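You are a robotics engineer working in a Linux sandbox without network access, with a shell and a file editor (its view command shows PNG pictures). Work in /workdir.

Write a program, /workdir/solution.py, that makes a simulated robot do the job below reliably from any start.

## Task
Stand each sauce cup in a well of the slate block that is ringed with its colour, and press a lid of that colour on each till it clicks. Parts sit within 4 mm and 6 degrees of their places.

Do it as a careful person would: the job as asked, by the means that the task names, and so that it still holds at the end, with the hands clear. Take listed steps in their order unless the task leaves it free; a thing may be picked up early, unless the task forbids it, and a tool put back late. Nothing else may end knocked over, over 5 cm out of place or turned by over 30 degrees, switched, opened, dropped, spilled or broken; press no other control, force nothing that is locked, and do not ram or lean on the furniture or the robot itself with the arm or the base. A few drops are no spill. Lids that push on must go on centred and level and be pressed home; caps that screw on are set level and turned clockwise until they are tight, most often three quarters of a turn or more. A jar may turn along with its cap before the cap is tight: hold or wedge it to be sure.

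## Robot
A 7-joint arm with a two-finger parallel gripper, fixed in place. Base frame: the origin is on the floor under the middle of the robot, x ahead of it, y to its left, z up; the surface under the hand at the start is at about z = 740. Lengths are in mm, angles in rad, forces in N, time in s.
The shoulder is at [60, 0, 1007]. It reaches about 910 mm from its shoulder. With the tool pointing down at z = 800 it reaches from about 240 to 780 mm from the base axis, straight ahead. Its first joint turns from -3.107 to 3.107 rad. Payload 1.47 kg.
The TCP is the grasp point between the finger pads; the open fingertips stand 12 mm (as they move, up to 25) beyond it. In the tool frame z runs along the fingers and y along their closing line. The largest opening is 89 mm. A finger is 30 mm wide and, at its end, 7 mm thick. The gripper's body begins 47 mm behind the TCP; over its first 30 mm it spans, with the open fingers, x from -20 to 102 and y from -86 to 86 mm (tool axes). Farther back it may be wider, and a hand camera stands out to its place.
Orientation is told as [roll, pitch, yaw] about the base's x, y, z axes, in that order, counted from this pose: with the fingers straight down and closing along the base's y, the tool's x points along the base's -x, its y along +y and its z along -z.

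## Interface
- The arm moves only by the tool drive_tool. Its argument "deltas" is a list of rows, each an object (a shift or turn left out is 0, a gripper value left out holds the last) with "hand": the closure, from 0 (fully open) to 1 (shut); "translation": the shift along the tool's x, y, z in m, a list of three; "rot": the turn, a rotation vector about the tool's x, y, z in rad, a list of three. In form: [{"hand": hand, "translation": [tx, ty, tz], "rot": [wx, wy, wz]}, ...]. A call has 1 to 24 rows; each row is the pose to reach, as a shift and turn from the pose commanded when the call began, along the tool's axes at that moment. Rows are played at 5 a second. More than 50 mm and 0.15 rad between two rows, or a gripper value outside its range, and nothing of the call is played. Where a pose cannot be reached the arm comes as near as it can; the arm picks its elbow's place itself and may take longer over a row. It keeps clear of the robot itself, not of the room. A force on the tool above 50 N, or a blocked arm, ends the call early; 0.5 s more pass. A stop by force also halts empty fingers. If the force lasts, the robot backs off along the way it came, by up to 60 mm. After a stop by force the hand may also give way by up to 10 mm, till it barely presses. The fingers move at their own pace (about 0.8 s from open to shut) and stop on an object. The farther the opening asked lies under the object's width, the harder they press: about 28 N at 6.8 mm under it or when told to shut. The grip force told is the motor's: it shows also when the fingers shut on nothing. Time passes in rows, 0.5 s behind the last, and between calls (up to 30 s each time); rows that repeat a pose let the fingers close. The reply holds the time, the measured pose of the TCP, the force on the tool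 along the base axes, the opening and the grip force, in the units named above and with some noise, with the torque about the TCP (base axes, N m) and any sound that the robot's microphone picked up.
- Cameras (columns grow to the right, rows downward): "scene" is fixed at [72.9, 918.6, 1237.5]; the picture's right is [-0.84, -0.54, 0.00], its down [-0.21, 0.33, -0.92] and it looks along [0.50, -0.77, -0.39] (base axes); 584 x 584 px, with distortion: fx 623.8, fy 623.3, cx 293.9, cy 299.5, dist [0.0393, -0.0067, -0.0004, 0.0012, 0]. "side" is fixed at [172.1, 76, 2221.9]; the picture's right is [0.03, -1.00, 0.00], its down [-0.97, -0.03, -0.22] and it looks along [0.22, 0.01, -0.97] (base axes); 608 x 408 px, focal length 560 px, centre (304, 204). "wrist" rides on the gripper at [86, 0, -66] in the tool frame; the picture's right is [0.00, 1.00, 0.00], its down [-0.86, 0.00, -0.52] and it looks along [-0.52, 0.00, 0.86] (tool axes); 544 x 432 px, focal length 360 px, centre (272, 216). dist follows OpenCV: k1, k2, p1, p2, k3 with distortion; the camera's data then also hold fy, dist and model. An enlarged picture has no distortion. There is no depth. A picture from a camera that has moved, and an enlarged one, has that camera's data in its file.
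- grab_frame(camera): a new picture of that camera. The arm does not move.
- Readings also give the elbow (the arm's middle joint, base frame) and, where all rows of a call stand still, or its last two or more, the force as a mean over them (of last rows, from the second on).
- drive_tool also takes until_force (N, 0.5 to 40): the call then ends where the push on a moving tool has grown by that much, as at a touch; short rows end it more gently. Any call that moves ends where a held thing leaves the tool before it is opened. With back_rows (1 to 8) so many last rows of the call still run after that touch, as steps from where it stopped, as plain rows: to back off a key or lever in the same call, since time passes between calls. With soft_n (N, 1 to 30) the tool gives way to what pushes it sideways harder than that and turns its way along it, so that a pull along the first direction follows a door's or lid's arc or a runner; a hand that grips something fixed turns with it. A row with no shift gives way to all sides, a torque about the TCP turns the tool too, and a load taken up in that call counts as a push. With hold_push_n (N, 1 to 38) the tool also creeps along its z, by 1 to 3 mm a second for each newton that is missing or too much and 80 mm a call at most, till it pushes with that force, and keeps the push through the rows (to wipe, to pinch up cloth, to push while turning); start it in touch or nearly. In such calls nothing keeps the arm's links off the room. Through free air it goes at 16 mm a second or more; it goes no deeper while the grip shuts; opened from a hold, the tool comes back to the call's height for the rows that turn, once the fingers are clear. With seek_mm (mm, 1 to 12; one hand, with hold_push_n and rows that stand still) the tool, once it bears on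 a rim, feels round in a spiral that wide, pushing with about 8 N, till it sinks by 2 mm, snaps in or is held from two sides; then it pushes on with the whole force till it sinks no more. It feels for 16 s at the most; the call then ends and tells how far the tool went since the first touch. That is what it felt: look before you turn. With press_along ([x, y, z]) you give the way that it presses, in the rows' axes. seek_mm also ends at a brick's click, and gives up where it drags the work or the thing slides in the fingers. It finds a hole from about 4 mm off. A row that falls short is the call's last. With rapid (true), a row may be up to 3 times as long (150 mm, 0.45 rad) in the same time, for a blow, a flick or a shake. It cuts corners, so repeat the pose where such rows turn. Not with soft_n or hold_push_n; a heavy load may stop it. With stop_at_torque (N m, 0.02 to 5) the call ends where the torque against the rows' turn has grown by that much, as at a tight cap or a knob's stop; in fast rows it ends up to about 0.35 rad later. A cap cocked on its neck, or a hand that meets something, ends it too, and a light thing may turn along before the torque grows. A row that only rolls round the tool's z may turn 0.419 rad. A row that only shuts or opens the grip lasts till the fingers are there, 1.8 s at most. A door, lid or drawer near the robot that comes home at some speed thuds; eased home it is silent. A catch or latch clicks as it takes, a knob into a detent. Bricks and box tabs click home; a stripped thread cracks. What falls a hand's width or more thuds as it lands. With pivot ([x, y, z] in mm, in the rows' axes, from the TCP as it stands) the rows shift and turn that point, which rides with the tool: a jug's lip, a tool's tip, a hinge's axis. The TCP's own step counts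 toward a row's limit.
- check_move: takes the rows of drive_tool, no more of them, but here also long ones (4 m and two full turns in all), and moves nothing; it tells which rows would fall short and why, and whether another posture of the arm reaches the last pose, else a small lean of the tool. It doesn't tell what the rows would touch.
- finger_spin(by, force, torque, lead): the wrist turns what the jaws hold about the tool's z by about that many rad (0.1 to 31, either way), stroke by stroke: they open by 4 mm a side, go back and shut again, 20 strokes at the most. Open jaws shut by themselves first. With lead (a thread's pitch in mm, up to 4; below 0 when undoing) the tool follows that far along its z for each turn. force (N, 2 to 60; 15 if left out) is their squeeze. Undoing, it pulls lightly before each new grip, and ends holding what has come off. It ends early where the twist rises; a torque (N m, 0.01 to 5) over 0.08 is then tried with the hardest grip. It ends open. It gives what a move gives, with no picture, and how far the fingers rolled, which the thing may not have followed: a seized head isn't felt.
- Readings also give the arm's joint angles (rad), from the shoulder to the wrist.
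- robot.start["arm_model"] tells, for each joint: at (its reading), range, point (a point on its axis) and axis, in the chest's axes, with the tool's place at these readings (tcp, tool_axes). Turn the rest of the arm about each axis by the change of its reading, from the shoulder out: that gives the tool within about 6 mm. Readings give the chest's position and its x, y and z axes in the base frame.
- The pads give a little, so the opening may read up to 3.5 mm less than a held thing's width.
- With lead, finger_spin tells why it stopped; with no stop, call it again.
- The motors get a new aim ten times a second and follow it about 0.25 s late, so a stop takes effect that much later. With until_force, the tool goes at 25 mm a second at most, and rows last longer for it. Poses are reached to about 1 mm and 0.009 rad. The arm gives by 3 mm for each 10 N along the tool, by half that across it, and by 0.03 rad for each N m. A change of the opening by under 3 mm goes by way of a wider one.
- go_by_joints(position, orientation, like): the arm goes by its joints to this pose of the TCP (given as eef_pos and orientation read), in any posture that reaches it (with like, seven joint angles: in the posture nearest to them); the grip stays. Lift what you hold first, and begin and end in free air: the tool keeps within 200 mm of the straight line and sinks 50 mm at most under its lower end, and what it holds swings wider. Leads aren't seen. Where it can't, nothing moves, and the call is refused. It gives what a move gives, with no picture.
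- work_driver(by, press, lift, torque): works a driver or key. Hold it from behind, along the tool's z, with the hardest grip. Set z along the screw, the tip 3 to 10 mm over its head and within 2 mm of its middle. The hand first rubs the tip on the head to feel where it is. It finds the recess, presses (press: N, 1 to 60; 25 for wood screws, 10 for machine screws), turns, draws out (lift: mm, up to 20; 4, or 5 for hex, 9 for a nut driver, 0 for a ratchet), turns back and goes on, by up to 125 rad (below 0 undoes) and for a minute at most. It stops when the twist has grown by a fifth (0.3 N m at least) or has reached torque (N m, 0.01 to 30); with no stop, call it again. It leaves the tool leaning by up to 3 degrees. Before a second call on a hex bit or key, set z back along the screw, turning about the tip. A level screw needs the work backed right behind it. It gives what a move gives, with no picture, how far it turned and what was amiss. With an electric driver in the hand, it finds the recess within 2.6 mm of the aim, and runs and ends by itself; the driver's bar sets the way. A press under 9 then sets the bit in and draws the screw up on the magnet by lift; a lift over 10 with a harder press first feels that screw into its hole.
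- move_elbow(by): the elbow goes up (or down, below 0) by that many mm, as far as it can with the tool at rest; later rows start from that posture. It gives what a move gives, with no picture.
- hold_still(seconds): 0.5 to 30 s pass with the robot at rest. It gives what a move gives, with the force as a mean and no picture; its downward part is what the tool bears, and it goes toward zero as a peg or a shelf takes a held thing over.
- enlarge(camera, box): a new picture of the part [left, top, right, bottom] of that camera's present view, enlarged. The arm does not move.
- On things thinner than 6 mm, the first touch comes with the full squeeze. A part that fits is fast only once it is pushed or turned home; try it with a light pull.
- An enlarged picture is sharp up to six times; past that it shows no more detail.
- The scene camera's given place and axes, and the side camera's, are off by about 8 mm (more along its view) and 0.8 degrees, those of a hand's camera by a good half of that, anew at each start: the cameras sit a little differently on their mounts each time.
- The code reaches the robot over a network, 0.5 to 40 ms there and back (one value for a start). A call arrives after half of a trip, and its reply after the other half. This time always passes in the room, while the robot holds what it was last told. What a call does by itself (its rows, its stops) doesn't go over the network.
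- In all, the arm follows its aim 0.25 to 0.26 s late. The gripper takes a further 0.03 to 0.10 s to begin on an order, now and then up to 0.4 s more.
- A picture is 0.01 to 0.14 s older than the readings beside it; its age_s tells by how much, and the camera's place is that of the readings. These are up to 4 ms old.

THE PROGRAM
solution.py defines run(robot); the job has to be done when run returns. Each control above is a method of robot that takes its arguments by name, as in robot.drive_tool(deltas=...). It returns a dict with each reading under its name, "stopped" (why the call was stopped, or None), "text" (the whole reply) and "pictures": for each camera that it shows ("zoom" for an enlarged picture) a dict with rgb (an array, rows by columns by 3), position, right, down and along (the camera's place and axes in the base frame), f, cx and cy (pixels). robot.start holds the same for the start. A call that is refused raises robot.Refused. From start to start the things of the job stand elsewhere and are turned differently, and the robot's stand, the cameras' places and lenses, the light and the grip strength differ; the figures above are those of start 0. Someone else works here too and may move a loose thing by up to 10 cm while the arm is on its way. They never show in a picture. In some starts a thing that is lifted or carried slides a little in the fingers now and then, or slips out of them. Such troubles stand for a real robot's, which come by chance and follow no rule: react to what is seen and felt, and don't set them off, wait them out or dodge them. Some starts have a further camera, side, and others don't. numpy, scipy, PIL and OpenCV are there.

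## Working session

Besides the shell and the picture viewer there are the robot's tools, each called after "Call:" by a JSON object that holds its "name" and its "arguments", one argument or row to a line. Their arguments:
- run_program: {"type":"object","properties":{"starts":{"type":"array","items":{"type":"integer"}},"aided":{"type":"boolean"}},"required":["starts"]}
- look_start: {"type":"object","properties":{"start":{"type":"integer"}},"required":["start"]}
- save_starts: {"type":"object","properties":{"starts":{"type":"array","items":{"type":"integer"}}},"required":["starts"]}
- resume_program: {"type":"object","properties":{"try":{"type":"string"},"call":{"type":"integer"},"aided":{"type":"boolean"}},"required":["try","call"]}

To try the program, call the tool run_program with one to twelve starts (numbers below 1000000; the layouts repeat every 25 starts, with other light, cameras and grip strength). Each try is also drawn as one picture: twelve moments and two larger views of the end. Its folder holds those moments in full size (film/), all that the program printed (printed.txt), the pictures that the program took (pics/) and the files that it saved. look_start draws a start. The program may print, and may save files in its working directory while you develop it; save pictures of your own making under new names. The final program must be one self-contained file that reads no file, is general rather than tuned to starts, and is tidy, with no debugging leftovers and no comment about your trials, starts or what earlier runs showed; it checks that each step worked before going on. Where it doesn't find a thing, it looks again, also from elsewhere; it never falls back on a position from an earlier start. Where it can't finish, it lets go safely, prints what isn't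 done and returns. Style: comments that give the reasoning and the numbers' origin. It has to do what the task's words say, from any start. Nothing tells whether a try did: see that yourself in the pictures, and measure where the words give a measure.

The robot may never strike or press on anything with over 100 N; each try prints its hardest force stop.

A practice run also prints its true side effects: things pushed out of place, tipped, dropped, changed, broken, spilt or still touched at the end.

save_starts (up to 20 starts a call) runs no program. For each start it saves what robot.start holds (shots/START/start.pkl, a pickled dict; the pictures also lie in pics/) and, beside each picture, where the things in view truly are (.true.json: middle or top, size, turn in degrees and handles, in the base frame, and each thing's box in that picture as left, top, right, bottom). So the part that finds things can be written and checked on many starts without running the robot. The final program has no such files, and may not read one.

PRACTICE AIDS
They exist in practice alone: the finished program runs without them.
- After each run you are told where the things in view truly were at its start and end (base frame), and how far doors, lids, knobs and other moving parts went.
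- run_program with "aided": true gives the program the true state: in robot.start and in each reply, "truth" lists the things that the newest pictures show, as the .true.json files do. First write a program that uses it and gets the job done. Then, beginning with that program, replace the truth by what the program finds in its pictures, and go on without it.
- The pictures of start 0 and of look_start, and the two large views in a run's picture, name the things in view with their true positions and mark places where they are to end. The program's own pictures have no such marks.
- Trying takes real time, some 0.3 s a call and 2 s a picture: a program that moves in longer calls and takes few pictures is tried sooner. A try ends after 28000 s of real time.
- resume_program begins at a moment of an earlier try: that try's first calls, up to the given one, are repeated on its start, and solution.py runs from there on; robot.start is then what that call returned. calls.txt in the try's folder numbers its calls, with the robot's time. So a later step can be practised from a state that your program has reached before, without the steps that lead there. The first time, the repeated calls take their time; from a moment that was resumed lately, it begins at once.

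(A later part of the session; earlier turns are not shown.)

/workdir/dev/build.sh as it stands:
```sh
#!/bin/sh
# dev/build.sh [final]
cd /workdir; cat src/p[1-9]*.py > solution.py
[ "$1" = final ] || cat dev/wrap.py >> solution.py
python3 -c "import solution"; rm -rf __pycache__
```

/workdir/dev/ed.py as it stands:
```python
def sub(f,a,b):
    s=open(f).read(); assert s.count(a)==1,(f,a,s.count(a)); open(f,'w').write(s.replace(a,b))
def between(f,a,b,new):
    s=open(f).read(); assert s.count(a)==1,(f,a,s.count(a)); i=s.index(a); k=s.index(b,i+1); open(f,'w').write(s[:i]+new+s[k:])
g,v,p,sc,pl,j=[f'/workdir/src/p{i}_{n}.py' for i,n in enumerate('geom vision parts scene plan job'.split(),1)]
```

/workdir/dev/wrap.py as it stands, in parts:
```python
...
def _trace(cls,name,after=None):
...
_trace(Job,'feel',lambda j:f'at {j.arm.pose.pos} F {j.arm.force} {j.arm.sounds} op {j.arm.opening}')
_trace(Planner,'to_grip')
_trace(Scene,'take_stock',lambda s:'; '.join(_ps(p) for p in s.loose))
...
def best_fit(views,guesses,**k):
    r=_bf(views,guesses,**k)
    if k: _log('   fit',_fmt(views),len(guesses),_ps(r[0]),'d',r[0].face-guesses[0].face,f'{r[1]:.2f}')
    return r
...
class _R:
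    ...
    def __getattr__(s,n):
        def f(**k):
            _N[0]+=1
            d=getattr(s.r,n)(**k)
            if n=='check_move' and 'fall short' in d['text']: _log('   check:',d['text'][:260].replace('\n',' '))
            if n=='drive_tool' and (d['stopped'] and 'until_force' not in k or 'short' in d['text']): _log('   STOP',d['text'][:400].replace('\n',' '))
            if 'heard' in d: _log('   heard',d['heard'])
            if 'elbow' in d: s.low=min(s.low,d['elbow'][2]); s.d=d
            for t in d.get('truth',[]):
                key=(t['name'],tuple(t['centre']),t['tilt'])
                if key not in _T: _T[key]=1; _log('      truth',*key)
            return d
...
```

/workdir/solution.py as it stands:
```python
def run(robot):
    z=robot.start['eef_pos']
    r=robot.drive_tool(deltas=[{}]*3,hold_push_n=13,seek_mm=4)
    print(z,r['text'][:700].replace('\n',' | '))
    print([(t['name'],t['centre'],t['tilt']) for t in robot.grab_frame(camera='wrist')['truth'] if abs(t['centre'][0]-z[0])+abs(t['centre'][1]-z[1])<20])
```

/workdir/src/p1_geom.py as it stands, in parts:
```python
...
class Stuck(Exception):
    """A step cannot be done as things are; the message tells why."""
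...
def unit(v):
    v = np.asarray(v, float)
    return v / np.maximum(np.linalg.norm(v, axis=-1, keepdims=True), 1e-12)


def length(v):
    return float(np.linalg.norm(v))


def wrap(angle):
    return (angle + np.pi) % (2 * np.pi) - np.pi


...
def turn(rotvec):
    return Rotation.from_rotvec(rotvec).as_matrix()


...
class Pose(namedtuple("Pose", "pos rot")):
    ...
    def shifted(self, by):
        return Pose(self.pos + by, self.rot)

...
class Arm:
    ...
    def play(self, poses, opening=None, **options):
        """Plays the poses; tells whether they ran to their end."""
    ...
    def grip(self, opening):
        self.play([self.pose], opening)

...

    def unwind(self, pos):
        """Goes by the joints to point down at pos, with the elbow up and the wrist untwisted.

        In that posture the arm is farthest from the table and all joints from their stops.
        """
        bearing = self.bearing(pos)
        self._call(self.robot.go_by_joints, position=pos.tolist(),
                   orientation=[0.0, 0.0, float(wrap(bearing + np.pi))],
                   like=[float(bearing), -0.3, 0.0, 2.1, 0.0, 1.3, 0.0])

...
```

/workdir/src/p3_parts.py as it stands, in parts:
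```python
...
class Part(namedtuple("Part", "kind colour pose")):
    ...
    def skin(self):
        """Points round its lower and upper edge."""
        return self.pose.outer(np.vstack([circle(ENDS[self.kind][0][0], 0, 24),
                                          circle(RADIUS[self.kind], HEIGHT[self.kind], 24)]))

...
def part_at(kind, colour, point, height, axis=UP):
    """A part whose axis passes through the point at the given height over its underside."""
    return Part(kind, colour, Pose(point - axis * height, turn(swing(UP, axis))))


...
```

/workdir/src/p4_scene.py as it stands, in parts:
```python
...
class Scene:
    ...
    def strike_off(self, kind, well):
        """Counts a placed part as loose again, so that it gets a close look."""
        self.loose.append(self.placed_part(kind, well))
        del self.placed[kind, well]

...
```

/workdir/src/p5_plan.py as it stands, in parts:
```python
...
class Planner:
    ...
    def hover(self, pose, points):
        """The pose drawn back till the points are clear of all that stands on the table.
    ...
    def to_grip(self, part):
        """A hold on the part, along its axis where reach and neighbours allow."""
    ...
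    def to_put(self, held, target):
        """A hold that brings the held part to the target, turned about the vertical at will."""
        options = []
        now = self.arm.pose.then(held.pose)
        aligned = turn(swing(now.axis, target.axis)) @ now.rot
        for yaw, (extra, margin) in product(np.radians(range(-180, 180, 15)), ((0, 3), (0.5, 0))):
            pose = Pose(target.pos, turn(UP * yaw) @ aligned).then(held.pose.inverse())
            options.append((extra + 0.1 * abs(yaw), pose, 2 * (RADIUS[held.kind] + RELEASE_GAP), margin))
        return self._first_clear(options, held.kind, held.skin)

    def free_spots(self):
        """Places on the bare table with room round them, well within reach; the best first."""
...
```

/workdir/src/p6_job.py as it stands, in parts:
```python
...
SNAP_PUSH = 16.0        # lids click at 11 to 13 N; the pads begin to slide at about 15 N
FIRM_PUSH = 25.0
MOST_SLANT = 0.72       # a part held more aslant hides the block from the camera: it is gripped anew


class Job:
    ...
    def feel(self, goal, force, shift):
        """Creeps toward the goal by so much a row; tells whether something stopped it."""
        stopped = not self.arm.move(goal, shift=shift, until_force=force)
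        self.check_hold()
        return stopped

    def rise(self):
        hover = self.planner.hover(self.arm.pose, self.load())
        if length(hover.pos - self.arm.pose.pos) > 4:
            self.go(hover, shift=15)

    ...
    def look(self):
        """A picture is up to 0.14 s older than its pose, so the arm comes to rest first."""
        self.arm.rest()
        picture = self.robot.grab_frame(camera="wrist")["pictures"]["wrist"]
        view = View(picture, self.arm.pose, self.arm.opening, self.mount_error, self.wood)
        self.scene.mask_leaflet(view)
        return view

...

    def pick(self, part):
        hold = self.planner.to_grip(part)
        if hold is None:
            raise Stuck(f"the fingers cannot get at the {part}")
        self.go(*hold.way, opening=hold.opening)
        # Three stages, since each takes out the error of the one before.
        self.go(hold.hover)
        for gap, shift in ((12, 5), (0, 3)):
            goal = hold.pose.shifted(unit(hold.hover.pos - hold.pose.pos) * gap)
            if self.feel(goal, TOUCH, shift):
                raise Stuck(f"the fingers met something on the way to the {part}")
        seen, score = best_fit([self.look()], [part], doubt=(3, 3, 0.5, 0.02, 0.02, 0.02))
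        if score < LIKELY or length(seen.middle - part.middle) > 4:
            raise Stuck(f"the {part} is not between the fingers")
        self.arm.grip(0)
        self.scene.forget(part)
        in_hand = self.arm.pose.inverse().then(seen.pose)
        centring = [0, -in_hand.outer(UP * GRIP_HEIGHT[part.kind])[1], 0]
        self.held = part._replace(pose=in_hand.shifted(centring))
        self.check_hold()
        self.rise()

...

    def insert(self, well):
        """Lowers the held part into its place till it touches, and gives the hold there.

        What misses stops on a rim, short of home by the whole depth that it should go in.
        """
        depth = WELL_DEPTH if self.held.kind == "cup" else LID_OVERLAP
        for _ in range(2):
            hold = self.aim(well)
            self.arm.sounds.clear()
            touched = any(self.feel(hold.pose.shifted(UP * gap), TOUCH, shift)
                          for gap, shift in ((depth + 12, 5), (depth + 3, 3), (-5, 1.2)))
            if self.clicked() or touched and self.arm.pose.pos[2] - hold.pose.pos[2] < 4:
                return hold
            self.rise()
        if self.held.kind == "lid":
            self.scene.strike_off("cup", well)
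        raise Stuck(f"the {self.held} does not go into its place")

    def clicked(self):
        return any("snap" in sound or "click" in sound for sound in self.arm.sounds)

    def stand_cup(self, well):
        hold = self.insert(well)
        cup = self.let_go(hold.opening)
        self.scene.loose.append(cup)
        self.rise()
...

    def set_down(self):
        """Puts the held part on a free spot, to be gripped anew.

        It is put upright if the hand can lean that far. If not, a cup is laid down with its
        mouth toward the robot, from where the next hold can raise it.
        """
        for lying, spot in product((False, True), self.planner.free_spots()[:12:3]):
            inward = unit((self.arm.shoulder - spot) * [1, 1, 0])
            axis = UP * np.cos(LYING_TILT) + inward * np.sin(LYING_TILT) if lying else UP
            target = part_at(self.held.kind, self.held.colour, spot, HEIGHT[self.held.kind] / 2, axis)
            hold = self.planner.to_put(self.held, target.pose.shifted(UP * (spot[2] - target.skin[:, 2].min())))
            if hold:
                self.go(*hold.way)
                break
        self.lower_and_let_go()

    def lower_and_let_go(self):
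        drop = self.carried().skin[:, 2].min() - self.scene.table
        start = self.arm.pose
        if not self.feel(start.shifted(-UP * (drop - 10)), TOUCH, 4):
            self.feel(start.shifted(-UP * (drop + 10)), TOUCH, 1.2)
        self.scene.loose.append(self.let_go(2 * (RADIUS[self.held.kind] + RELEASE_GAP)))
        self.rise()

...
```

```bash
cd /workdir/dev && python3 - <<'E'
from ed import *
sub(g,'''    def unwind(self, pos):''','''    def seek(self, width, push):
        """Bears down and feels round in a spiral till the held thing sinks in."""
        self.play([self.pose] * 3, seek_mm=width, hold_push_n=push, press_along=(-UP @ self.pose.rot).tolist())

    def unwind(self, pos):''')
between(j,'    def pick(self','        self.arm.grip(0)','''    def confirm(self, part):
        """The part as a new picture shows it; someone may have moved it since the last."""
        seen, score = best_fit([self.look()], [part], doubt=(3, 3, 0.5, 0.02, 0.02, 0.02))
        if score < LIKELY or length(seen.middle - part.middle) > 4:
            raise Stuck(f"the {part} is no longer where it was")
        return seen

    def pick(self, part):
        hold = self.planner.to_grip(part)
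        if hold is None:
            raise Stuck(f"the fingers cannot get at the {part}")
        self.go(*hold.way, opening=hold.opening)
        # Three stages, since each takes out the error of the one before.
        self.go(hold.hover)
        self.confirm(part)
        for gap, shift in ((12, 5), (0, 3)):
            goal = hold.pose.shifted(unit(hold.hover.pos - hold.pose.pos) * gap)
            if self.feel(goal, TOUCH, shift):
                raise Stuck(f"the fingers met something on the way to the {part}")
        seen = self.confirm(part)
''')
between(j,'    def insert(self','    def clicked','''    def insert(self, well):
        """Lowers the held part into its place till it touches, and gives the hold there.

        What misses stops on a rim, short of home by nearly the whole depth that it should go
        in. The tapered cups have 4 mm of play for that, but a lid has only 1 mm, which is
        about the arm's accuracy: it may have to feel its way.
        """
        arm, kind = self.arm, self.held.kind
        depth = WELL_DEPTH if kind == "cup" else LID_OVERLAP
        for _ in range(2):
            hold = self.aim(well)
            nearly_home = hold.pose.pos[2] + 3
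            arm.sounds.clear()
            touched = any(self.feel(hold.pose.shifted(UP * gap), TOUCH, shift)
                          for gap, shift in ((depth + 12, 5), (depth + 3, 3), (-5, 1.2)))
            if kind == "lid" and touched and not self.clicked() and arm.pose.pos[2] > nearly_home:
                arm.seek(SEEK_WIDTH, SEEK_PUSH)
            if self.clicked() or touched and arm.pose.pos[2] < nearly_home:
                return hold
            self.rise()
        if kind == "lid":
            self.scene.strike_off("cup", well)
        raise Stuck(f"the {self.held} does not go into its place")

''')
sub(j,'''FIRM_PUSH = 25.0
''','''FIRM_PUSH = 25.0
SEEK_WIDTH, SEEK_PUSH = 2.5, 13.0       # a spiral wider than the cup's play would tip the cup
''')
between(j,'    def set_down','    def lower_and_let_go','''    def set_down(self):
        """Puts the held part on a free spot, to be gripped anew.

        It is put upright if the hand can lean that far. If not, a cup is laid down with its
        mouth to one side, where the next hold can lean well over the mouth.
        """
        kind, colour, _ = self.held
        tilts = (0, LYING_TILT, -LYING_TILT) if kind == "cup" else (0,)
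        for tilt, spot in product(tilts, self.planner.free_spots()[:12:3]):
            outward = unit((spot - self.arm.shoulder) * [1, 1, 0])
            target = part_at(kind, colour, spot, HEIGHT[kind] / 2, turn(outward * tilt) @ UP)
            hold = self.planner.to_put(self.held, target.pose.shifted(UP * (spot[2] - target.skin[:, 2].min())))
            if hold:
                self.go(*hold.way)
                break
        self.lower_and_let_go()

''')
sub(pl,'turned about the vertical at will','turned about its axis at will')
sub(pl,'turn(UP * yaw) @ aligned','turn(target.axis * yaw) @ aligned')
sub('/workdir/dev/wrap.py',"_trace(Planner,'to_grip')","_trace(Planner,'to_grip'); _trace(Arm,'seek',lambda a:f'at {a.pose.pos} {a.sounds} {a.stopped}')")
sub('/workdir/dev/wrap.py',"and 'until_force' not in k or","and 'until_force' not in k and 'seek_mm' not in k or")
E
cd ..; dev/build.sh && echo built
```

```text
built
```

Call:
{"name": "run_program", "arguments": {
  "starts": [203,204,205,207,209,210,213,214,216,217,220,221],
  "aided": true
}}

```text
start 203: the program ran to its end; ended at 480 s after 447 calls; force stops 0; side effects: none; picture: runs/023_start203/film.png
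truly, at the start (base frame, mm): slate sauce block middle [605.0, 55.0, 754.0], turned -90.0 degrees; tartar sauce cup middle [475.0, 276.0, 763.0], turned -81.0 degrees; hot sauce cup middle [533.0, 477.0, 758.0], turned 115.0 degrees; tartar sauce cup middle [600.0, 290.0, 766.0], turned -38.0 degrees; mustard sauce cup middle [509.0, 348.0, 766.0], turned -78.0 degrees; tartar sauce cup middle [704.0, 260.0, 766.0], turned 29.0 degrees; hot sauce cup middle [435.0, 189.0, 758.0], turned -92.0 degrees; cream cup lid middle [708.0, -163.0, 753.0], turned 49.0 degrees; red cup lid middle [547.0, -272.0, 753.0], turned 75.0 degrees; cream cup lid middle [475.0, -365.0, 745.0], turned 100.0 degrees; yellow cup lid middle [489.0, -179.0, 753.0], turned -83.0 degrees; cream cup lid middle [425.0, -54.0, 745.0], turned 118.0 degrees; red cup lid middle [873.0, -248.0, 745.0], turned -159.0 degrees; brown cup board middle [610.0, 320.0, 744.0], turned -90.0 degrees
truly, at the end (base frame, mm): slate sauce block middle [605.0, 55.0, 754.0], turned -90.0 degrees; tartar sauce cup middle [647.0, -26.0, 770.0], turned -80.0 degrees; hot sauce cup middle [648.0, 55.0, 770.0], turned 116.0 degrees; tartar sauce cup middle [647.0, 138.0, 770.0], turned -42.0 degrees; mustard sauce cup middle [566.0, 138.0, 770.0], turned -79.0 degrees; tartar sauce cup middle [564.0, 55.0, 770.0], turned 32.0 degrees; hot sauce cup middle [566.0, -26.0, 770.0], turned -93.0 degrees; cream cup lid middle [647.0, 138.0, 787.0], turned 49.0 degrees; red cup lid middle [648.0, 55.0, 787.0], turned 75.0 degrees; cream cup lid middle [564.0, 55.0, 787.0], turned 100.0 degrees; yellow cup lid middle [566.0, 138.0, 787.0], turned -83.0 degrees; cream cup lid middle [647.0, -26.0, 787.0], turned 118.0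 degrees; red cup lid middle [566.0, -26.0, 787.0], turned -158.0 degrees; sauce cup leaflet middle [865.0, 55.0, 873.0], turned -90.0 degrees; brown cup board middle [610.0, 320.0, 744.0], turned -90.0 degrees; blue lid board middle [610.0, -210.0, 744.0], turned -90.0 degrees
All cups stand in their wells, and all lids have clicked on.
calls 447 pics 87 t 480.1 cpu 23 elbow 1009.9

start 204: the program ran to its end; ended at 462 s after 435 calls; force stops 0; side effects: none; picture: runs/023_start204/film.png
truly, at the start (base frame, mm): slate sauce block middle [604.0, 86.0, 754.0], turned -87.0 degrees; tartar sauce cup middle [722.0, 442.0, 766.0], turned 99.0 degrees; hot sauce cup middle [577.0, 298.0, 766.0], turned -171.0 degrees; tartar sauce cup middle [677.0, 320.0, 766.0], turned -74.0 degrees; mustard sauce cup middle [367.0, 386.0, 758.0], turned 119.0 degrees; tartar sauce cup middle [556.0, 527.0, 758.0], turned -173.0 degrees; hot sauce cup middle [426.0, 256.0, 758.0], turned -122.0 degrees; cream cup lid middle [508.0, -200.0, 753.0], turned 114.0 degrees; red cup lid middle [692.0, -346.0, 745.0], turned -179.0 degrees; cream cup lid middle [429.0, -308.0, 745.0], turned 65.0 degrees; yellow cup lid middle [551.0, -107.0, 753.0], turned 24.0 degrees; cream cup lid middle [758.0, -227.0, 749.0], turned -90.0 degrees; red cup lid middle [380.0, -82.0, 745.0], turned 134.0 degrees; blue lid board middle [610.0, -160.0, 744.0], turned -90.0 degrees
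truly, at the end (base frame, mm): slate sauce block middle [604.0, 86.0, 754.0], turned -87.0 degrees; tartar sauce cup middle [564.0, 85.0, 770.0], turned 100.0 degrees; hot sauce cup middle [566.0, 3.0, 770.0], turned -170.0 degrees; tartar sauce cup middle [649.0, 5.0, 770.0], turned -74.0 degrees; mustard sauce cup middle [561.0, 167.0, 770.0], turned 119.0 degrees; tartar sauce cup middle [642.0, 170.0, 770.0], turned -173.0 degrees; hot sauce cup middle [646.0, 86.0, 770.0], turned -122.0 degrees; cream cup lid middle [642.0, 170.0, 787.0], turned 114.0 degrees; red cup lid middle [566.0, 3.0, 787.0], turned -179.0 degrees; cream cup lid middle [649.0, 5.0, 787.0], turned 65.0 degrees; yellow cup lid middle [561.0, 167.0, 787.0], turned 24.0 degrees; cream cup lid middle [564.0, 85.0, 787.0], turned -90.0 degrees; red cup lid middle [646.0, 86.0, 787.0], turned 134.0 degrees; sauce cup leaflet middle [866.0, 102.0, 873.0], turned -92.0 degrees; brown cup board middle [610.0, 370.0, 744.0], turned -90.0 degrees; blue lid board middle [610.0, -160.0, 744.0], turned -90.0 degrees
Setback: the cream cup is no longer where it was.
All cups stand in their wells, and all lids have clicked on.
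calls 435 pics 87 t 462.1 cpu 24 elbow 1077.2

start 205: the program ran to its end; ended at 487 s after 445 calls; force stops 0; side effects: none; picture: runs/023_start205/film.png
truly, at the start (base frame, mm): slate sauce block middle [605.0, 5.0, 754.0], turned -90.0 degrees; tartar sauce cup middle [693.0, 206.0, 766.0], turned -105.0 degrees; hot sauce cup middle [626.0, 394.0, 758.0], turned 67.0 degrees; tartar sauce cup middle [505.0, 175.0, 766.0], turned 156.0 degrees; mustard sauce cup middle [705.0, 443.0, 758.0], turned 169.0 degrees; tartar sauce cup middle [545.0, 442.0, 758.0], turned 14.0 degrees; hot sauce cup middle [369.0, 243.0, 758.0], turned 149.0 degrees; cream cup lid middle [478.0, -294.0, 751.0], turned 101.0 degrees; red cup lid middle [490.0, -381.0, 749.0], turned -121.0 degrees; cream cup lid middle [608.0, -376.0, 750.0], turned 28.0 degrees; yellow cup lid middle [495.0, -178.0, 752.0], turned -100.0 degrees; cream cup lid middle [419.0, 37.0, 745.0], turned 139.0 degrees; red cup lid middle [711.0, -227.0, 753.0], turned -120.0 degrees; blue lid board middle [610.0, -260.0, 744.0], turned -90.0 degrees
truly, at the end (base frame, mm): slate sauce block middle [605.0, 5.0, 754.0], turned -90.0 degrees; tartar sauce cup middle [565.0, 5.0, 770.0], turned -105.0 degrees; hot sauce cup middle [646.0, 5.0, 770.0], turned 68.0 degrees; tartar sauce cup middle [646.0, -77.0, 770.0], turned 156.0 degrees; mustard sauce cup middle [564.0, 87.0, 770.0], turned 168.0 degrees; tartar sauce cup middle [648.0, 87.0, 770.0], turned -21.0 degrees; hot sauce cup middle [565.0, -77.0, 770.0], turned 150.0 degrees; cream cup lid middle [648.0, 87.0, 787.0], turned 101.0 degrees; red cup lid middle [565.0, -77.0, 787.0], turned -121.0 degrees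; cream cup lid middle [565.0, 5.0, 787.0], turned 29.0 degrees; yellow cup lid middle [564.0, 87.0, 787.0], turned -100.0 degrees; cream cup lid middle [646.0, -77.0, 787.0], turned 141.0 degrees; red cup lid middle [646.0, 5.0, 787.0], turned -120.0 degrees; sauce cup leaflet middle [865.0, 5.0, 873.0], turned -90.0 degrees; brown cup board middle [610.0, 270.0, 744.0], turned -90.0 degrees; blue lid board middle [610.0, -260.0, 744.0], turned -90.0 degrees
Setback: the cream cup is not in the fingers.
All cups stand in their wells, and all lids have clicked on.
calls 445 pics 88 t 486.6 cpu 22 elbow 1066.9

start 207: the program ran to its end; ended at 499 s after 491 calls; force stops 0; side effects: none; picture: runs/023_start207/film.png
truly, at the start (base frame, mm): slate sauce block middle [416.0, 122.0, 754.0], turned 18.0 degrees; tartar sauce cup middle [337.0, 360.0, 758.0], turned -93.0 degrees; hot sauce cup middle [634.0, 485.0, 762.0], turned 157.0 degrees; tartar sauce cup middle [710.0, 197.0, 758.0], turned -74.0 degrees; mustard sauce cup middle [544.0, 294.0, 766.0], turned -160.0 degrees; tartar sauce cup middle [722.0, 461.0, 766.0], turned -52.0 degrees; hot sauce cup middle [513.0, 481.0, 763.0], turned 67.0 degrees; cream cup lid middle [705.0, -282.0, 749.0], turned 10.0 degrees; red cup lid middle [673.0, 84.0, 745.0], turned 148.0 degrees; cream cup lid middle [737.0, -202.0, 752.0], turned 169.0 degrees; yellow cup lid middle [504.0, -90.0, 753.0], turned -67.0 degrees; cream cup lid middle [638.0, -115.0, 753.0], turned -148.0 degrees; red cup lid middle [521.0, -269.0, 751.0], turned 5.0 degrees; blue lid board middle [610.0, -160.0, 744.0], turned -90.0 degrees
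truly, at the end (base frame, mm): slate sauce block middle [416.0, 122.0, 754.0], turned 18.0 degrees; tartar sauce cup middle [431.0, 83.0, 770.0], turned -92.0 degrees; hot sauce cup middle [405.0, 161.0, 770.0], turned 159.0 degrees; tartar sauce cup middle [327.0, 136.0, 770.0], turned -74.0 degrees; mustard sauce cup middle [352.0, 58.0, 770.0], turned -160.0 degrees; tartar sauce cup middle [482.0, 187.0, 770.0], turned -52.0 degrees; hot sauce cup middle [505.0, 110.0, 770.0], turned 68.0 degrees; cream cup lid middle [431.0, 83.0, 787.0], turned 2.0 degrees; red cup lid middle [405.0, 161.0, 787.0], turned 147.0 degrees; cream cup lid middle [482.0, 187.0, 787.0], turned 169.0 degrees; yellow cup lid middle [352.0, 58.0, 787.0], turned -67.0 degrees; cream cup lid middle [327.0, 136.0, 787.0], turned -148.0 degrees; red cup lid middle [505.0, 110.0, 787.0], turned 5.0 degrees; brown cup board middle [610.0, 370.0, 744.0], turned -90.0 degrees; blue lid board middle [610.0, -160.0, 744.0], turned -90.0 degrees; sauce cup leaflet middle [865.0, 105.0, 873.0], turned -90.0 degrees
Setback: the cream lid is no longer where it was.
All cups stand in their wells, and all lids have clicked on.
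calls 491 pics 99 t 499.0 cpu 26 elbow 1083.1

start 209: the program ran to its end; ended at 544 s after 509 calls; force stops 0; side effects: none; picture: runs/023_start209/film.png
truly, at the start (base frame, mm): slate sauce block middle [535.0, 11.0, 754.0], turned 161.0 degrees; tartar sauce cup middle [495.0, 228.0, 766.0], turned -98.0 degrees; hot sauce cup middle [722.0, 440.0, 758.0], turned -104.0 degrees; tartar sauce cup middle [617.0, 246.0, 766.0], turned 55.0 degrees; mustard sauce cup middle [707.0, 212.0, 766.0], turned 125.0 degrees; tartar sauce cup middle [399.0, 253.0, 758.0], turned 41.0 degrees; hot sauce cup middle [536.0, 372.0, 766.0], turned 82.0 degrees; cream cup lid middle [504.0, -308.0, 753.0], turned 163.0 degrees; red cup lid middle [487.0, -394.0, 745.0], turned 166.0 degrees; cream cup lid middle [695.0, -339.0, 753.0], turned -62.0 degrees; yellow cup lid middle [811.0, -285.0, 745.0], turned -103.0 degrees; cream cup lid middle [702.0, -176.0, 753.0], turned 119.0 degrees; red cup lid middle [602.0, -258.0, 753.0], turned -175.0 degrees; brown cup board middle [612.0, 280.0, 744.0], turned -89.0 degrees
truly, at the end (base frame, mm): slate sauce block middle [535.0, 11.0, 754.0], turned 161.0 degrees; tartar sauce cup middle [600.0, -56.0, 770.0], turned -96.0 degrees; hot sauce cup middle [471.0, 76.0, 770.0], turned -102.0 degrees; tartar sauce cup middle [446.0, -2.0, 770.0], turned 56.0 degrees; mustard sauce cup middle [628.0, 21.0, 770.0], turned 125.0 degrees; tartar sauce cup middle [550.0, 49.0, 770.0], turned 39.0 degrees; hot sauce cup middle [523.0, -29.0, 770.0], turned 82.0 degrees; cream cup lid middle [550.0, 49.0, 787.0], turned 162.0 degrees; red cup lid middle [523.0, -29.0, 787.0], turned 166.0 degrees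; cream cup lid middle [600.0, -56.0, 787.0], turned -62.0 degrees; yellow cup lid middle [628.0, 21.0, 787.0], turned -103.0 degrees; cream cup lid middle [446.0, -2.0, 787.0], turned 119.0 degrees; red cup lid middle [471.0, 76.0, 787.0], turned -174.0 degrees; sauce cup leaflet middle [865.0, 10.0, 873.0], turned -91.0 degrees; brown cup board middle [612.0, 280.0, 744.0], turned -89.0 degrees; blue lid board middle [610.0, -260.0, 744.0], turned -90.0 degrees
Setback: the yellow cup is no longer where it was.
Setback: the red cup is not in the fingers.
All cups stand in their wells, and all lids have clicked on.
calls 509 pics 102 t 544.4 cpu 28 elbow 1049.3

start 210: the program ran to its end; ended at 620 s after 605 calls; force stops 0; side effects: none; picture: runs/023_start210/film.png
truly, at the start (base frame, mm): slate sauce block middle [503.0, -30.0, 754.0], turned 156.0 degrees; tartar sauce cup middle [852.0, 348.0, 758.0], turned -31.0 degrees; hot sauce cup middle [673.0, 310.0, 766.0], turned 104.0 degrees; tartar sauce cup middle [721.0, 12.0, 758.0], turned 101.0 degrees; mustard sauce cup middle [712.0, 194.0, 766.0], turned 16.0 degrees; tartar sauce cup middle [403.0, 195.0, 758.0], turned -24.0 degrees; hot sauce cup middle [638.0, 139.0, 766.0], turned 80.0 degrees; cream cup lid middle [465.0, -443.0, 745.0], turned -17.0 degrees; red cup lid middle [588.0, -222.0, 753.0], turned -65.0 degrees; cream cup lid middle [734.0, -482.0, 745.0], turned -81.0 degrees; yellow cup lid middle [499.0, -273.0, 753.0], turned 176.0 degrees; cream cup lid middle [439.0, -352.0, 745.0], turned -75.0 degrees; red cup lid middle [666.0, -346.0, 753.0], turned 122.0 degrees; blue lid board middle [610.0, -310.0, 744.0], turned -90.0 degrees
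truly, at the end (base frame, mm): slate sauce block middle [503.0, -30.0, 754.0], turned 156.0 degrees; tartar sauce cup middle [521.0, 7.0, 770.0], turned -114.0 degrees; hot sauce cup middle [445.0, 41.0, 770.0], turned 104.0 degrees; tartar sauce cup middle [412.0, -35.0, 770.0], turned 101.0 degrees; mustard sauce cup middle [597.0, -25.0, 770.0], turned 15.0 degrees; tartar sauce cup middle [563.0, -100.0, 770.0], turned -25.0 degrees; hot sauce cup middle [488.0, -69.0, 770.0], turned 81.0 degrees; cream cup lid middle [412.0, -35.0, 787.0], turned -18.0 degrees; red cup lid middle [445.0, 41.0, 787.0], turned -65.0 degrees; cream cup lid middle [563.0, -100.0, 787.0], turned -81.0 degrees; yellow cup lid middle [597.0, -25.0, 787.0], turned 174.0 degrees; cream cup lid middle [521.0, 7.0, 787.0], turned -75.0 degrees; red cup lid middle [488.0, -69.0, 787.0], turned 121.0 degrees; brown cup board middle [610.0, 220.0, 744.0], turned -90.0 degrees; sauce cup leaflet middle [866.0, -47.0, 873.0], turned -91.0 degrees; blue lid board middle [610.0, -310.0, 744.0], turned -90.0 degrees
Setback: the cream cup is not in the fingers.
Setback: the red lid is not in the fingers.
All cups stand in their wells, and all lids have clicked on.
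calls 605 pics 121 t 619.8 cpu 34 elbow 1013.7

start 213: the program ran to its end; ended at 518 s after 477 calls; force stops 0; side effects: none; picture: runs/023_start213/film.png
truly, at the start (base frame, mm): slate sauce block middle [609.0, 123.0, 754.0], turned -93.0 degrees; tartar sauce cup middle [718.0, 440.0, 766.0], turned -38.0 degrees; hot sauce cup middle [421.0, 179.0, 758.0], turned 158.0 degrees; tartar sauce cup middle [368.0, 288.0, 758.0], turned -104.0 degrees; mustard sauce cup middle [618.0, 447.0, 766.0], turned 149.0 degrees; tartar sauce cup middle [475.0, 413.0, 763.0], turned -172.0 degrees; hot sauce cup middle [574.0, 345.0, 766.0], turned 102.0 degrees; cream cup lid middle [584.0, -253.0, 753.0], turned 60.0 degrees; red cup lid middle [405.0, -108.0, 745.0], turned 102.0 degrees; cream cup lid middle [472.0, -268.0, 749.0], turned 172.0 degrees; yellow cup lid middle [491.0, -181.0, 753.0], turned -154.0 degrees; cream cup lid middle [740.0, -273.0, 749.0], turned 33.0 degrees; red cup lid middle [438.0, 75.0, 745.0], turned 136.0 degrees; blue lid board middle [610.0, -160.0, 744.0], turned -90.0 degrees
truly, at the end (base frame, mm): slate sauce block middle [609.0, 123.0, 754.0], turned -93.0 degrees; tartar sauce cup middle [569.0, 125.0, 770.0], turned -38.0 degrees; hot sauce cup middle [651.0, 123.0, 770.0], turned 160.0 degrees; tartar sauce cup middle [648.0, 40.0, 770.0], turned -104.0 degrees; mustard sauce cup middle [573.0, 208.0, 770.0], turned 154.0 degrees; tartar sauce cup middle [655.0, 204.0, 770.0], turned -159.0 degrees; hot sauce cup middle [566.0, 45.0, 770.0], turned 96.0 degrees; cream cup lid middle [655.0, 204.0, 787.0], turned 59.0 degrees; red cup lid middle [566.0, 45.0, 787.0], turned 103.0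 degrees; cream cup lid middle [648.0, 40.0, 787.0], turned 172.0 degrees; yellow cup lid middle [573.0, 208.0, 787.0], turned -155.0 degrees; cream cup lid middle [569.0, 125.0, 787.0], turned 33.0 degrees; red cup lid middle [651.0, 123.0, 787.0], turned 136.0 degrees; sauce cup leaflet middle [860.0, 104.0, 873.0], turned -91.0 degrees; brown cup board middle [610.0, 370.0, 744.0], turned -90.0 degrees; blue lid board middle [610.0, -160.0, 744.0], turned -90.0 degrees
Setback: the cream cup is not in the fingers.
All cups stand in their wells, and all lids have clicked on.
calls 477 pics 93 t 518.1 cpu 24 elbow 1062.4

start 214: the program ran to its end; ended at 471 s after 447 calls; force stops 0; side effects: none; picture: runs/023_start214/film.png
truly, at the start (base frame, mm): slate sauce block middle [566.0, -7.0, 754.0], turned -173.0 degrees; tartar sauce cup middle [770.0, 251.0, 766.0], turned -93.0 degrees; hot sauce cup middle [410.0, 143.0, 758.0], turned -171.0 degrees; tartar sauce cup middle [542.0, 141.0, 758.0], turned -109.0 degrees; mustard sauce cup middle [772.0, 395.0, 764.0], turned -41.0 degrees; tartar sauce cup middle [580.0, 321.0, 766.0], turned -178.0 degrees; hot sauce cup middle [466.0, 384.0, 758.0], turned -17.0 degrees; cream cup lid middle [578.0, -306.0, 753.0], turned -90.0 degrees; red cup lid middle [622.0, -203.0, 753.0], turned 154.0 degrees; cream cup lid middle [708.0, -295.0, 753.0], turned 37.0 degrees; yellow cup lid middle [798.0, -317.0, 750.0], turned -6.0 degrees; cream cup lid middle [475.0, -340.0, 745.0], turned 178.0 degrees; red cup lid middle [556.0, -393.0, 745.0], turned 81.0 degrees; blue lid board middle [660.0, -260.0, 744.0], turned -90.0 degrees
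truly, at the end (base frame, mm): slate sauce block middle [566.0, -7.0, 754.0], turned -173.0 degrees; tartar sauce cup middle [490.0, -58.0, 770.0], turned -93.0 degrees; hot sauce cup middle [572.0, -47.0, 770.0], turned -170.0 degrees; tartar sauce cup middle [652.0, -38.0, 770.0], turned -108.0 degrees; mustard sauce cup middle [642.0, 44.0, 770.0], turned -48.0 degrees; tartar sauce cup middle [561.0, 34.0, 770.0], turned -178.0 degrees; hot sauce cup middle [481.0, 25.0, 770.0], turned -17.0 degrees; cream cup lid middle [561.0, 34.0, 787.0], turned -90.0 degrees; red cup lid middle [481.0, 25.0, 787.0], turned 153.0 degrees; cream cup lid middle [490.0, -58.0, 787.0], turned 37.0 degrees; yellow cup lid middle [642.0, 44.0, 787.0], turned -7.0 degrees; cream cup lid middle [652.0, -38.0, 787.0], turned 179.0 degrees; red cup lid middle [572.0, -47.0, 787.0], turned 82.0 degrees; sauce cup leaflet middle [909.0, -14.0, 873.0], turned -90.0 degrees; blue lid board middle [660.0, -260.0, 744.0], turned -90.0 degrees; brown cup board middle [661.0, 285.0, 744.0], turned -89.0 degrees
All cups stand in their wells, and all lids have clicked on.
calls 447 pics 87 t 471.2 cpu 22 elbow 1057.9

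start 216: the program ran to its end; ended at 525 s after 471 calls; force stops 0; side effects: none; picture: runs/023_start216/film.png
truly, at the start (base frame, mm): slate sauce block middle [605.0, 55.0, 754.0], turned -90.0 degrees; tartar sauce cup middle [701.0, 396.0, 766.0], turned 107.0 degrees; hot sauce cup middle [382.0, 370.0, 758.0], turned -51.0 degrees; tartar sauce cup middle [604.0, 287.0, 766.0], turned -8.0 degrees; mustard sauce cup middle [680.0, 227.0, 766.0], turned 92.0 degrees; tartar sauce cup middle [604.0, 455.0, 761.0], turned -39.0 degrees; hot sauce cup middle [411.0, 218.0, 758.0], turned -54.0 degrees; cream cup lid middle [820.0, -213.0, 745.0], turned 98.0 degrees; red cup lid middle [420.0, -256.0, 745.0], turned 92.0 degrees; cream cup lid middle [652.0, -326.0, 750.0], turned -1.0 degrees; yellow cup lid middle [451.0, -39.0, 745.0], turned 122.0 degrees; cream cup lid middle [692.0, -164.0, 753.0], turned -90.0 degrees; red cup lid middle [452.0, -355.0, 745.0], turned 105.0 degrees; blue lid board middle [610.0, -210.0, 744.0], turned -90.0 degrees
truly, at the end (base frame, mm): slate sauce block middle [605.0, 55.0, 754.0], turned -90.0 degrees; tartar sauce cup middle [565.0, 56.0, 770.0], turned 107.0 degrees; hot sauce cup middle [647.0, 56.0, 770.0], turned -50.0 degrees; tartar sauce cup middle [648.0, -28.0, 770.0], turned -7.0 degrees; mustard sauce cup middle [566.0, 137.0, 770.0], turned 92.0 degrees; tartar sauce cup middle [647.0, 138.0, 770.0], turned -169.0 degrees; hot sauce cup middle [565.0, -27.0, 770.0], turned -54.0 degrees; cream cup lid middle [565.0, 56.0, 787.0], turned 98.0 degrees; red cup lid middle [647.0, 56.0, 787.0], turned 93.0 degrees; cream cup lid middle [648.0, -28.0, 787.0], turned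 1.0 degrees; yellow cup lid middle [566.0, 137.0, 787.0], turned 122.0 degrees; cream cup lid middle [647.0, 138.0, 787.0], turned -90.0 degrees; red cup lid middle [565.0, -27.0, 787.0], turned 105.0 degrees; sauce cup leaflet middle [859.0, 145.0, 873.0], turned -90.0 degrees; brown cup board middle [610.0, 320.0, 744.0], turned -90.0 degrees; blue lid board middle [610.0, -210.0, 744.0], turned -90.0 degrees
All cups stand in their wells, and all lids have clicked on.
calls 471 pics 91 t 524.8 cpu 26 elbow 1075.6

start 217: the program ran to its end; ended at 445 s after 415 calls; force stops 0; side effects: none; picture: runs/023_start217/film.png
truly, at the start (base frame, mm): slate sauce block middle [605.0, -45.0, 754.0], turned -90.0 degrees; tartar sauce cup middle [705.0, 153.0, 766.0], turned -69.0 degrees; hot sauce cup middle [720.0, 330.0, 764.0], turned -143.0 degrees; tartar sauce cup middle [729.0, -12.0, 758.0], turned 91.0 degrees; mustard sauce cup middle [403.0, 140.0, 758.0], turned -39.0 degrees; tartar sauce cup middle [545.0, 335.0, 762.0], turned -164.0 degrees; hot sauce cup middle [563.0, 207.0, 766.0], turned 1.0 degrees; cream cup lid middle [685.0, -491.0, 745.0], turned 26.0 degrees; red cup lid middle [611.0, -353.0, 753.0], turned 3.0 degrees; cream cup lid middle [407.0, -347.0, 745.0], turned 105.0 degrees; yellow cup lid middle [427.0, -154.0, 745.0], turned 87.0 degrees; cream cup lid middle [558.0, -255.0, 753.0], turned -175.0 degrees; red cup lid middle [567.0, -469.0, 745.0], turned -106.0 degrees; blue lid board middle [610.0, -310.0, 744.0], turned -90.0 degrees
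truly, at the end (base frame, mm): slate sauce block middle [605.0, -45.0, 754.0], turned -90.0 degrees; tartar sauce cup middle [647.0, -127.0, 770.0], turned -69.0 degrees; hot sauce cup middle [646.0, -45.0, 770.0], turned -138.0 degrees; tartar sauce cup middle [563.0, -45.0, 770.0], turned 91.0 degrees; mustard sauce cup middle [565.0, 36.0, 770.0], turned -39.0 degrees; tartar sauce cup middle [646.0, 38.0, 770.0], turned -163.0 degrees; hot sauce cup middle [566.0, -128.0, 770.0], turned 0.0 degrees; cream cup lid middle [647.0, -127.0, 787.0], turned 26.0 degrees; red cup lid middle [646.0, -45.0, 787.0], turned 4.0 degrees; cream cup lid middle [563.0, -45.0, 787.0], turned 105.0 degrees; yellow cup lid middle [565.0, 36.0, 787.0], turned 86.0 degrees; cream cup lid middle [646.0, 38.0, 787.0], turned -175.0 degrees; red cup lid middle [566.0, -128.0, 787.0], turned -107.0 degrees; sauce cup leaflet middle [866.0, -27.0, 873.0], turned -90.0 degrees; brown cup board middle [610.0, 220.0, 744.0], turned -90.0 degrees; blue lid board middle [610.0, -310.0, 744.0], turned -90.0 degrees
All cups stand in their wells, and all lids have clicked on.
calls 415 pics 82 t 444.9 cpu 27 elbow 1075.8

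start 220: the program ran to its end; ended at 455 s after 416 calls; force stops 0; side effects: none; picture: runs/023_start220/film.png
truly, at the start (base frame, mm): slate sauce block middle [466.0, -57.0, 754.0], turned -169.0 degrees; tartar sauce cup middle [694.0, 229.0, 766.0], turned 92.0 degrees; hot sauce cup middle [586.0, 287.0, 766.0], turned -107.0 degrees; tartar sauce cup middle [638.0, 386.0, 758.0], turned 92.0 degrees; mustard sauce cup middle [349.0, 158.0, 758.0], turned 110.0 degrees; tartar sauce cup middle [432.0, 106.0, 758.0], turned -158.0 degrees; hot sauce cup middle [423.0, 190.0, 758.0], turned -85.0 degrees; cream cup lid middle [375.0, -400.0, 745.0], turned -143.0 degrees; red cup lid middle [688.0, 63.0, 745.0], turned 74.0 degrees; cream cup lid middle [792.0, -323.0, 745.0], turned 18.0 degrees; yellow cup lid middle [703.0, -260.0, 753.0], turned 72.0 degrees; cream cup lid middle [403.0, -229.0, 745.0], turned 139.0 degrees; red cup lid middle [536.0, -430.0, 749.0], turned 121.0 degrees; blue lid board middle [610.0, -310.0, 744.0], turned -90.0 degrees
truly, at the end (base frame, mm): slate sauce block middle [466.0, -57.0, 754.0], turned -169.0 degrees; tartar sauce cup middle [394.0, -112.0, 770.0], turned 92.0 degrees; hot sauce cup middle [377.0, -30.0, 770.0], turned -106.0 degrees; tartar sauce cup middle [458.0, -16.0, 770.0], turned 92.0 degrees; mustard sauce cup middle [539.0, 1.0, 770.0], turned 107.0 degrees; tartar sauce cup middle [555.0, -82.0, 770.0], turned -158.0 degrees; hot sauce cup middle [471.0, -96.0, 770.0], turned -87.0 degrees; cream cup lid middle [555.0, -82.0, 787.0], turned -143.0 degrees; red cup lid middle [377.0, -30.0, 787.0], turned 75.0 degrees; cream cup lid middle [394.0, -112.0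, 787.0], turned 19.0 degrees; yellow cup lid middle [539.0, 1.0, 787.0], turned 73.0 degrees; cream cup lid middle [458.0, -16.0, 787.0], turned 139.0 degrees; red cup lid middle [471.0, -96.0, 787.0], turned 120.0 degrees; brown cup board middle [610.0, 220.0, 744.0], turned -90.0 degrees; sauce cup leaflet middle [863.0, -48.0, 873.0], turned -91.0 degrees; blue lid board middle [610.0, -310.0, 744.0], turned -90.0 degrees
All cups stand in their wells, and all lids have clicked on.
calls 416 pics 82 t 454.6 cpu 23 elbow 1057.6

start 221: the program ran to its end; ended at 483 s after 461 calls; force stops 0; side effects: none; picture: runs/023_start221/film.png
truly, at the start (base frame, mm): slate sauce block middle [445.0, -44.0, 754.0], turned -19.0 degrees; tartar sauce cup middle [713.0, 302.0, 766.0], turned -153.0 degrees; hot sauce cup middle [474.0, 271.0, 763.0], turned 5.0 degrees; tartar sauce cup middle [582.0, 372.0, 758.0], turned 176.0 degrees; mustard sauce cup middle [657.0, 36.0, 758.0], turned -13.0 degrees; tartar sauce cup middle [503.0, 185.0, 766.0], turned 66.0 degrees; hot sauce cup middle [653.0, -42.0, 758.0], turned 116.0 degrees; cream cup lid middle [438.0, -227.0, 745.0], turned 70.0 degrees; red cup lid middle [663.0, -214.0, 753.0], turned -163.0 degrees; cream cup lid middle [756.0, -398.0, 749.0], turned 125.0 degrees; yellow cup lid middle [421.0, -431.0, 745.0], turned -15.0 degrees; cream cup lid middle [730.0, -308.0, 753.0], turned 69.0 degrees; red cup lid middle [674.0, -125.0, 745.0], turned -29.0 degrees; brown cup board middle [607.0, 237.0, 744.0], turned -92.0 degrees
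truly, at the end (base frame, mm): slate sauce block middle [445.0, -44.0, 754.0], turned -19.0 degrees; tartar sauce cup middle [382.0, 22.0, 770.0], turned -153.0 degrees; hot sauce cup middle [511.0, -109.0, 770.0], turned 3.0 degrees; tartar sauce cup middle [536.0, -30.0, 770.0], turned 175.0 degrees; mustard sauce cup middle [355.0, -58.0, 770.0], turned -5.0 degrees; tartar sauce cup middle [432.0, -82.0, 770.0], turned 66.0 degrees; hot sauce cup middle [460.0, -7.0, 770.0], turned 119.0 degrees; cream cup lid middle [382.0, 22.0, 787.0], turned 71.0 degrees; red cup lid middle [511.0, -109.0, 787.0], turned -163.0 degrees; cream cup lid middle [536.0, -30.0, 787.0], turned 84.0 degrees; yellow cup lid middle [355.0, -58.0, 787.0], turned -14.0 degrees; cream cup lid middle [432.0, -82.0, 787.0], turned 70.0 degrees; red cup lid middle [460.0, -7.0, 787.0], turned -26.0 degrees; brown cup board middle [607.0, 237.0, 744.0], turned -92.0 degrees; sauce cup leaflet middle [867.0, -18.0, 873.0], turned -86.0 degrees; blue lid board middle [610.0, -310.0, 744.0], turned -90.0 degrees
All cups stand in their wells, and all lids have clicked on.
calls 461 pics 93 t 482.5 cpu 24 elbow 1072.8
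```

```bash
cd /workdir; cp -r src dev/src_023; grep -h 'STOP\|check:' runs/023*/log.txt | cut -c1-130; for s in 205 209 210 213; do echo "== $s"; grep -B7 -A8 '!!.*not in the fingers' runs/023_start$s/log.txt | grep -v 'take_stock\|recover\|feel' | sed 's/STOP.*opening/STOP opening/' | cut -c1-135; done
```

```text
[220]    STOP t: 239.0 eef_pos: [623.7, 168.1, 855.5] orientation: [0.019, -0.008, -2.41] contact_force: [1.4, -4.6, 0.6] ft_torqu
[233]    STOP t: 246.4 eef_pos: [495.8, 117.0, 859.6] orientation: [0.01, 0.423, -2.585] contact_force: [1.3, -1.8, 0.1] ft_torque
[437]    STOP t: 455.7 eef_pos: [490.0, -71.2, 831.7] orientation: [0.003, 0.019, 2.618] contact_force: [-0.1, 0.2, -0.2] ft_torqu
[190]    STOP t: 205.3 eef_pos: [647.3, 210.1, 860.2] orientation: [-0.002, 0.012, -2.311] contact_force: [1.0, -0.5, -0.2] ft_tor
== 205
[216]    fit [V45] 1 cream cup [545.  442.1 757.9] T0.9 d [ 0.1  0.  -0.6] 0.80
[218]       truth tartar sauce cup (545.0, 443.0, 827.0) 0
[218] pick [cream cup [544.9 442.1 758.4] T1.0] -> None held [-0.  -0.1 18. ] ax [  0.1   0.8 -57.3] op 48.0 J [ 0.8  0.8 -0.1  1.2  0.
[220]    STOP opening: 0.2 finger_force: 17.7 joint angles: [0.492, 0.518, -0.232, 1.681, 0.113, 0.956, -0.508] elbow: [230.7, 76.4, 12
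[220]       truth tartar sauce cup (565.0, 273.0, 769.0) 80
[221] !! aim the cream cup is not in the fingers
[229]    weak cream cup [624.7 170.8 765. ] T21.6 False 0.12
[229] inspect [cream cup [621.1 176.7 758.1] T0.0] -> None  1.3s
[237] inspect [cream cup [566.  273.2 770.1] T80.7] -> cream cup [565.5 273.6 769.6] T80.4  0.6s
[238] to_grip [cream cup [565.5 273.6 769.6] T80.4] -> Hold([555.9 244.2 779. ] lean64 tw0.74 sl269 op65.0 way1)  0.5s
[242]    fit [V50] 1 cream cup [565.  273.  769.1] T80.7 d [-0.6 -0.6 -0.6] 0.80
== 209
[229]    fit [V48] 1 red cup [721.7 439.1 758.4] T0.6 d [ 0.  -0.2 -0.3] 0.94
[231]       truth hot sauce cup (723.0, 438.0, 828.0) 0
[231] pick [red cup [721.7 439.3 758.7] T0.7] -> None held [-3.6  0.  22.7] ax [ 23.2  -0.1 -52.4] op 48.5 J [ 0.7  1.  -0.1  1.   0.1 
[233]    STOP opening: 0.1 finger_force: 19.1 joint angles: [0.339, -0.061, -0.051, 2.611, 0.501, 0.202, -0.74] elbow: [93.8, 10.5, 130
[233]       truth hot sauce cup (415.0, 284.0, 761.0) 80
[234]       truth hot sauce cup (387.0, 390.0, 761.0) 80
[234] !! aim the red cup is not in the fingers
[235]       truth hot sauce cup (388.0, 394.0, 761.0) 80
[236]       truth hot sauce cup (394.0, 413.0, 761.0) 80
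[242]    weak red cup [497.5 119.3 753. ] T17.3 False 0.11
[242] inspect [red cup [501.8 124.6 758.5] T0.0] -> None  0.7s
[245] unwind [] -> None [0.194, -0.264, -0.023, 2.101, -0.003, 1.309, 0.007] [ 454.5   67.1 1041.3] 0.0s
[285] survey [] -> [V51, V52, V53, V54, V55, V56, V57, V58, V59, V60]  0.3s
== 210
[241]    fit [V49] 1 cream cup [463.3 419.  758. ] T1.1 d [ 0.7  0.5 -0.1] 0.79
[242]       truth tartar sauce cup (462.0, 419.0, 758.0) 0
[243]       truth tartar sauce cup (461.0, 419.0, 828.0) 0
[243] pick [cream cup [462.7 418.6 758. ] T0.3] -> None held [ 1.  -0.  18.4] ax [  0.7   0.  -57.3] op 47.9 J [ 1.1  0.5 -0.3  1.7  0.
[244]       truth tartar sauce cup (461.0, 419.0, 829.0) 0
[245]       truth tartar sauce cup (563.0, 100.0, 761.0) 80
[245] !! aim the cream cup is not in the fingers
[253]    weak cream cup [521.4   8.3 761.3] T6.3 False 0.54
[253]    weak cream cup [559.8 107.  762. ] T75.1 True 0.37
[253] inspect [cream cup [523.    7.9 757.9] T0.0] -> None  1.1s
[256] unwind [] -> None [0.012, -0.269, 0.003, 2.11, 0.002, 1.299, 0.0] [ 459.7    7.  1039.9] 0.0s
[296] survey [] -> [V52, V53, V54, V55, V56, V57, V58, V59, V60, V61]  0.3s
[296]    block 0.89 1.00 [503.1 -30.2 739.9]
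--
[433]    fit [V87] 1 red lid [ 665.6 -345.9  752.5] T0.3 d [-0.5  0.2 -0.2] 0.89
[435]       truth red cup lid (666.0, -346.0, 814.0) 0
[435] pick [red lid [ 666.1 -346.1  752.7] T0.5] -> None held [-0.3  0.  14.8] ax [  0.9   0.3 -57.3] op 56.4 J [-0.4  1.  -0.2  1.   0
[437]    STOP opening: 0.0 finger_force: 16.6 joint angles: [-0.012, 0.094, -0.148, 2.365, 0.007, 0.667, 0.36] elbow: [141.4, -7.2, 129
[437]       truth red cup lid (584.0, -211.0, 753.0) 0
[438] !! aim the red lid is not in the fingers
[446]    weak red lid [487.  -71.2 750.1] T24.5 True 0.29
[446] inspect [red lid [489.9 -71.3 744.7] T0.0] -> None  0.6s
[454] inspect [cream lid [ 437.7 -352.3  744.8] T0.2] -> cream lid [ 438.5 -352.3  744.8] T0.3  0.6s
[455] to_grip [cream lid [ 438.5 -352.3  744.8] T0.3] -> Hold([ 438.5 -352.3  763.3] lean0 tw0.02 sl209 op72.0 way1)  0.2s
[459]    fit [V92] 1 cream lid [ 438.5 -352.3  744.5] T0.2 d [-0.1  0.  -0.3] 0.84
== 213
[186]    fit [V39] 1 cream cup [475.  412.5 763.8] T21.3 d [-0.   0.1 -0.4] 0.75
[188]       truth tartar sauce cup (460.0, 426.0, 833.0) 22
[188] pick [cream cup [475.1 412.6 764.2] T21.5] -> None held [ 0.7  0.  18.3] ax [  0.5  -0.4 -57.3] op 47.8 J [ 1.3  0.4 -0.4  2.  -0
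[190]    STOP opening: 0.0 finger_force: 21.0 joint angles: [0.586, 0.639, -0.323, 1.494, 0.23, 1.035, -0.623] elbow: [248.6, 105.6, 12
[190]       truth tartar sauce cup (603.0, 329.0, 769.0) 80
[191] !! aim the cream cup is not in the fingers
[199]    weak cream cup [646.3 211.1 758.8] T8.8 False 0.27
[199]    weak cream cup [595.6 330.4 762. ] T5.1 True 0.45
[199] inspect [cream cup [647.  212.  758.7] T0.0] -> None  1.3s
[207] inspect [yellow cup [618.  447.1 766.3] T0.5] -> yellow cup [617.7 447.5 766.1] T0.9  1.4s
[208] to_grip [yellow cup [617.7 447.5 766.1] T0.9] -> Hold([616.5 446.  796.8] lean8 tw-0.05 sl46 op65.0 way1)  0.3s
```

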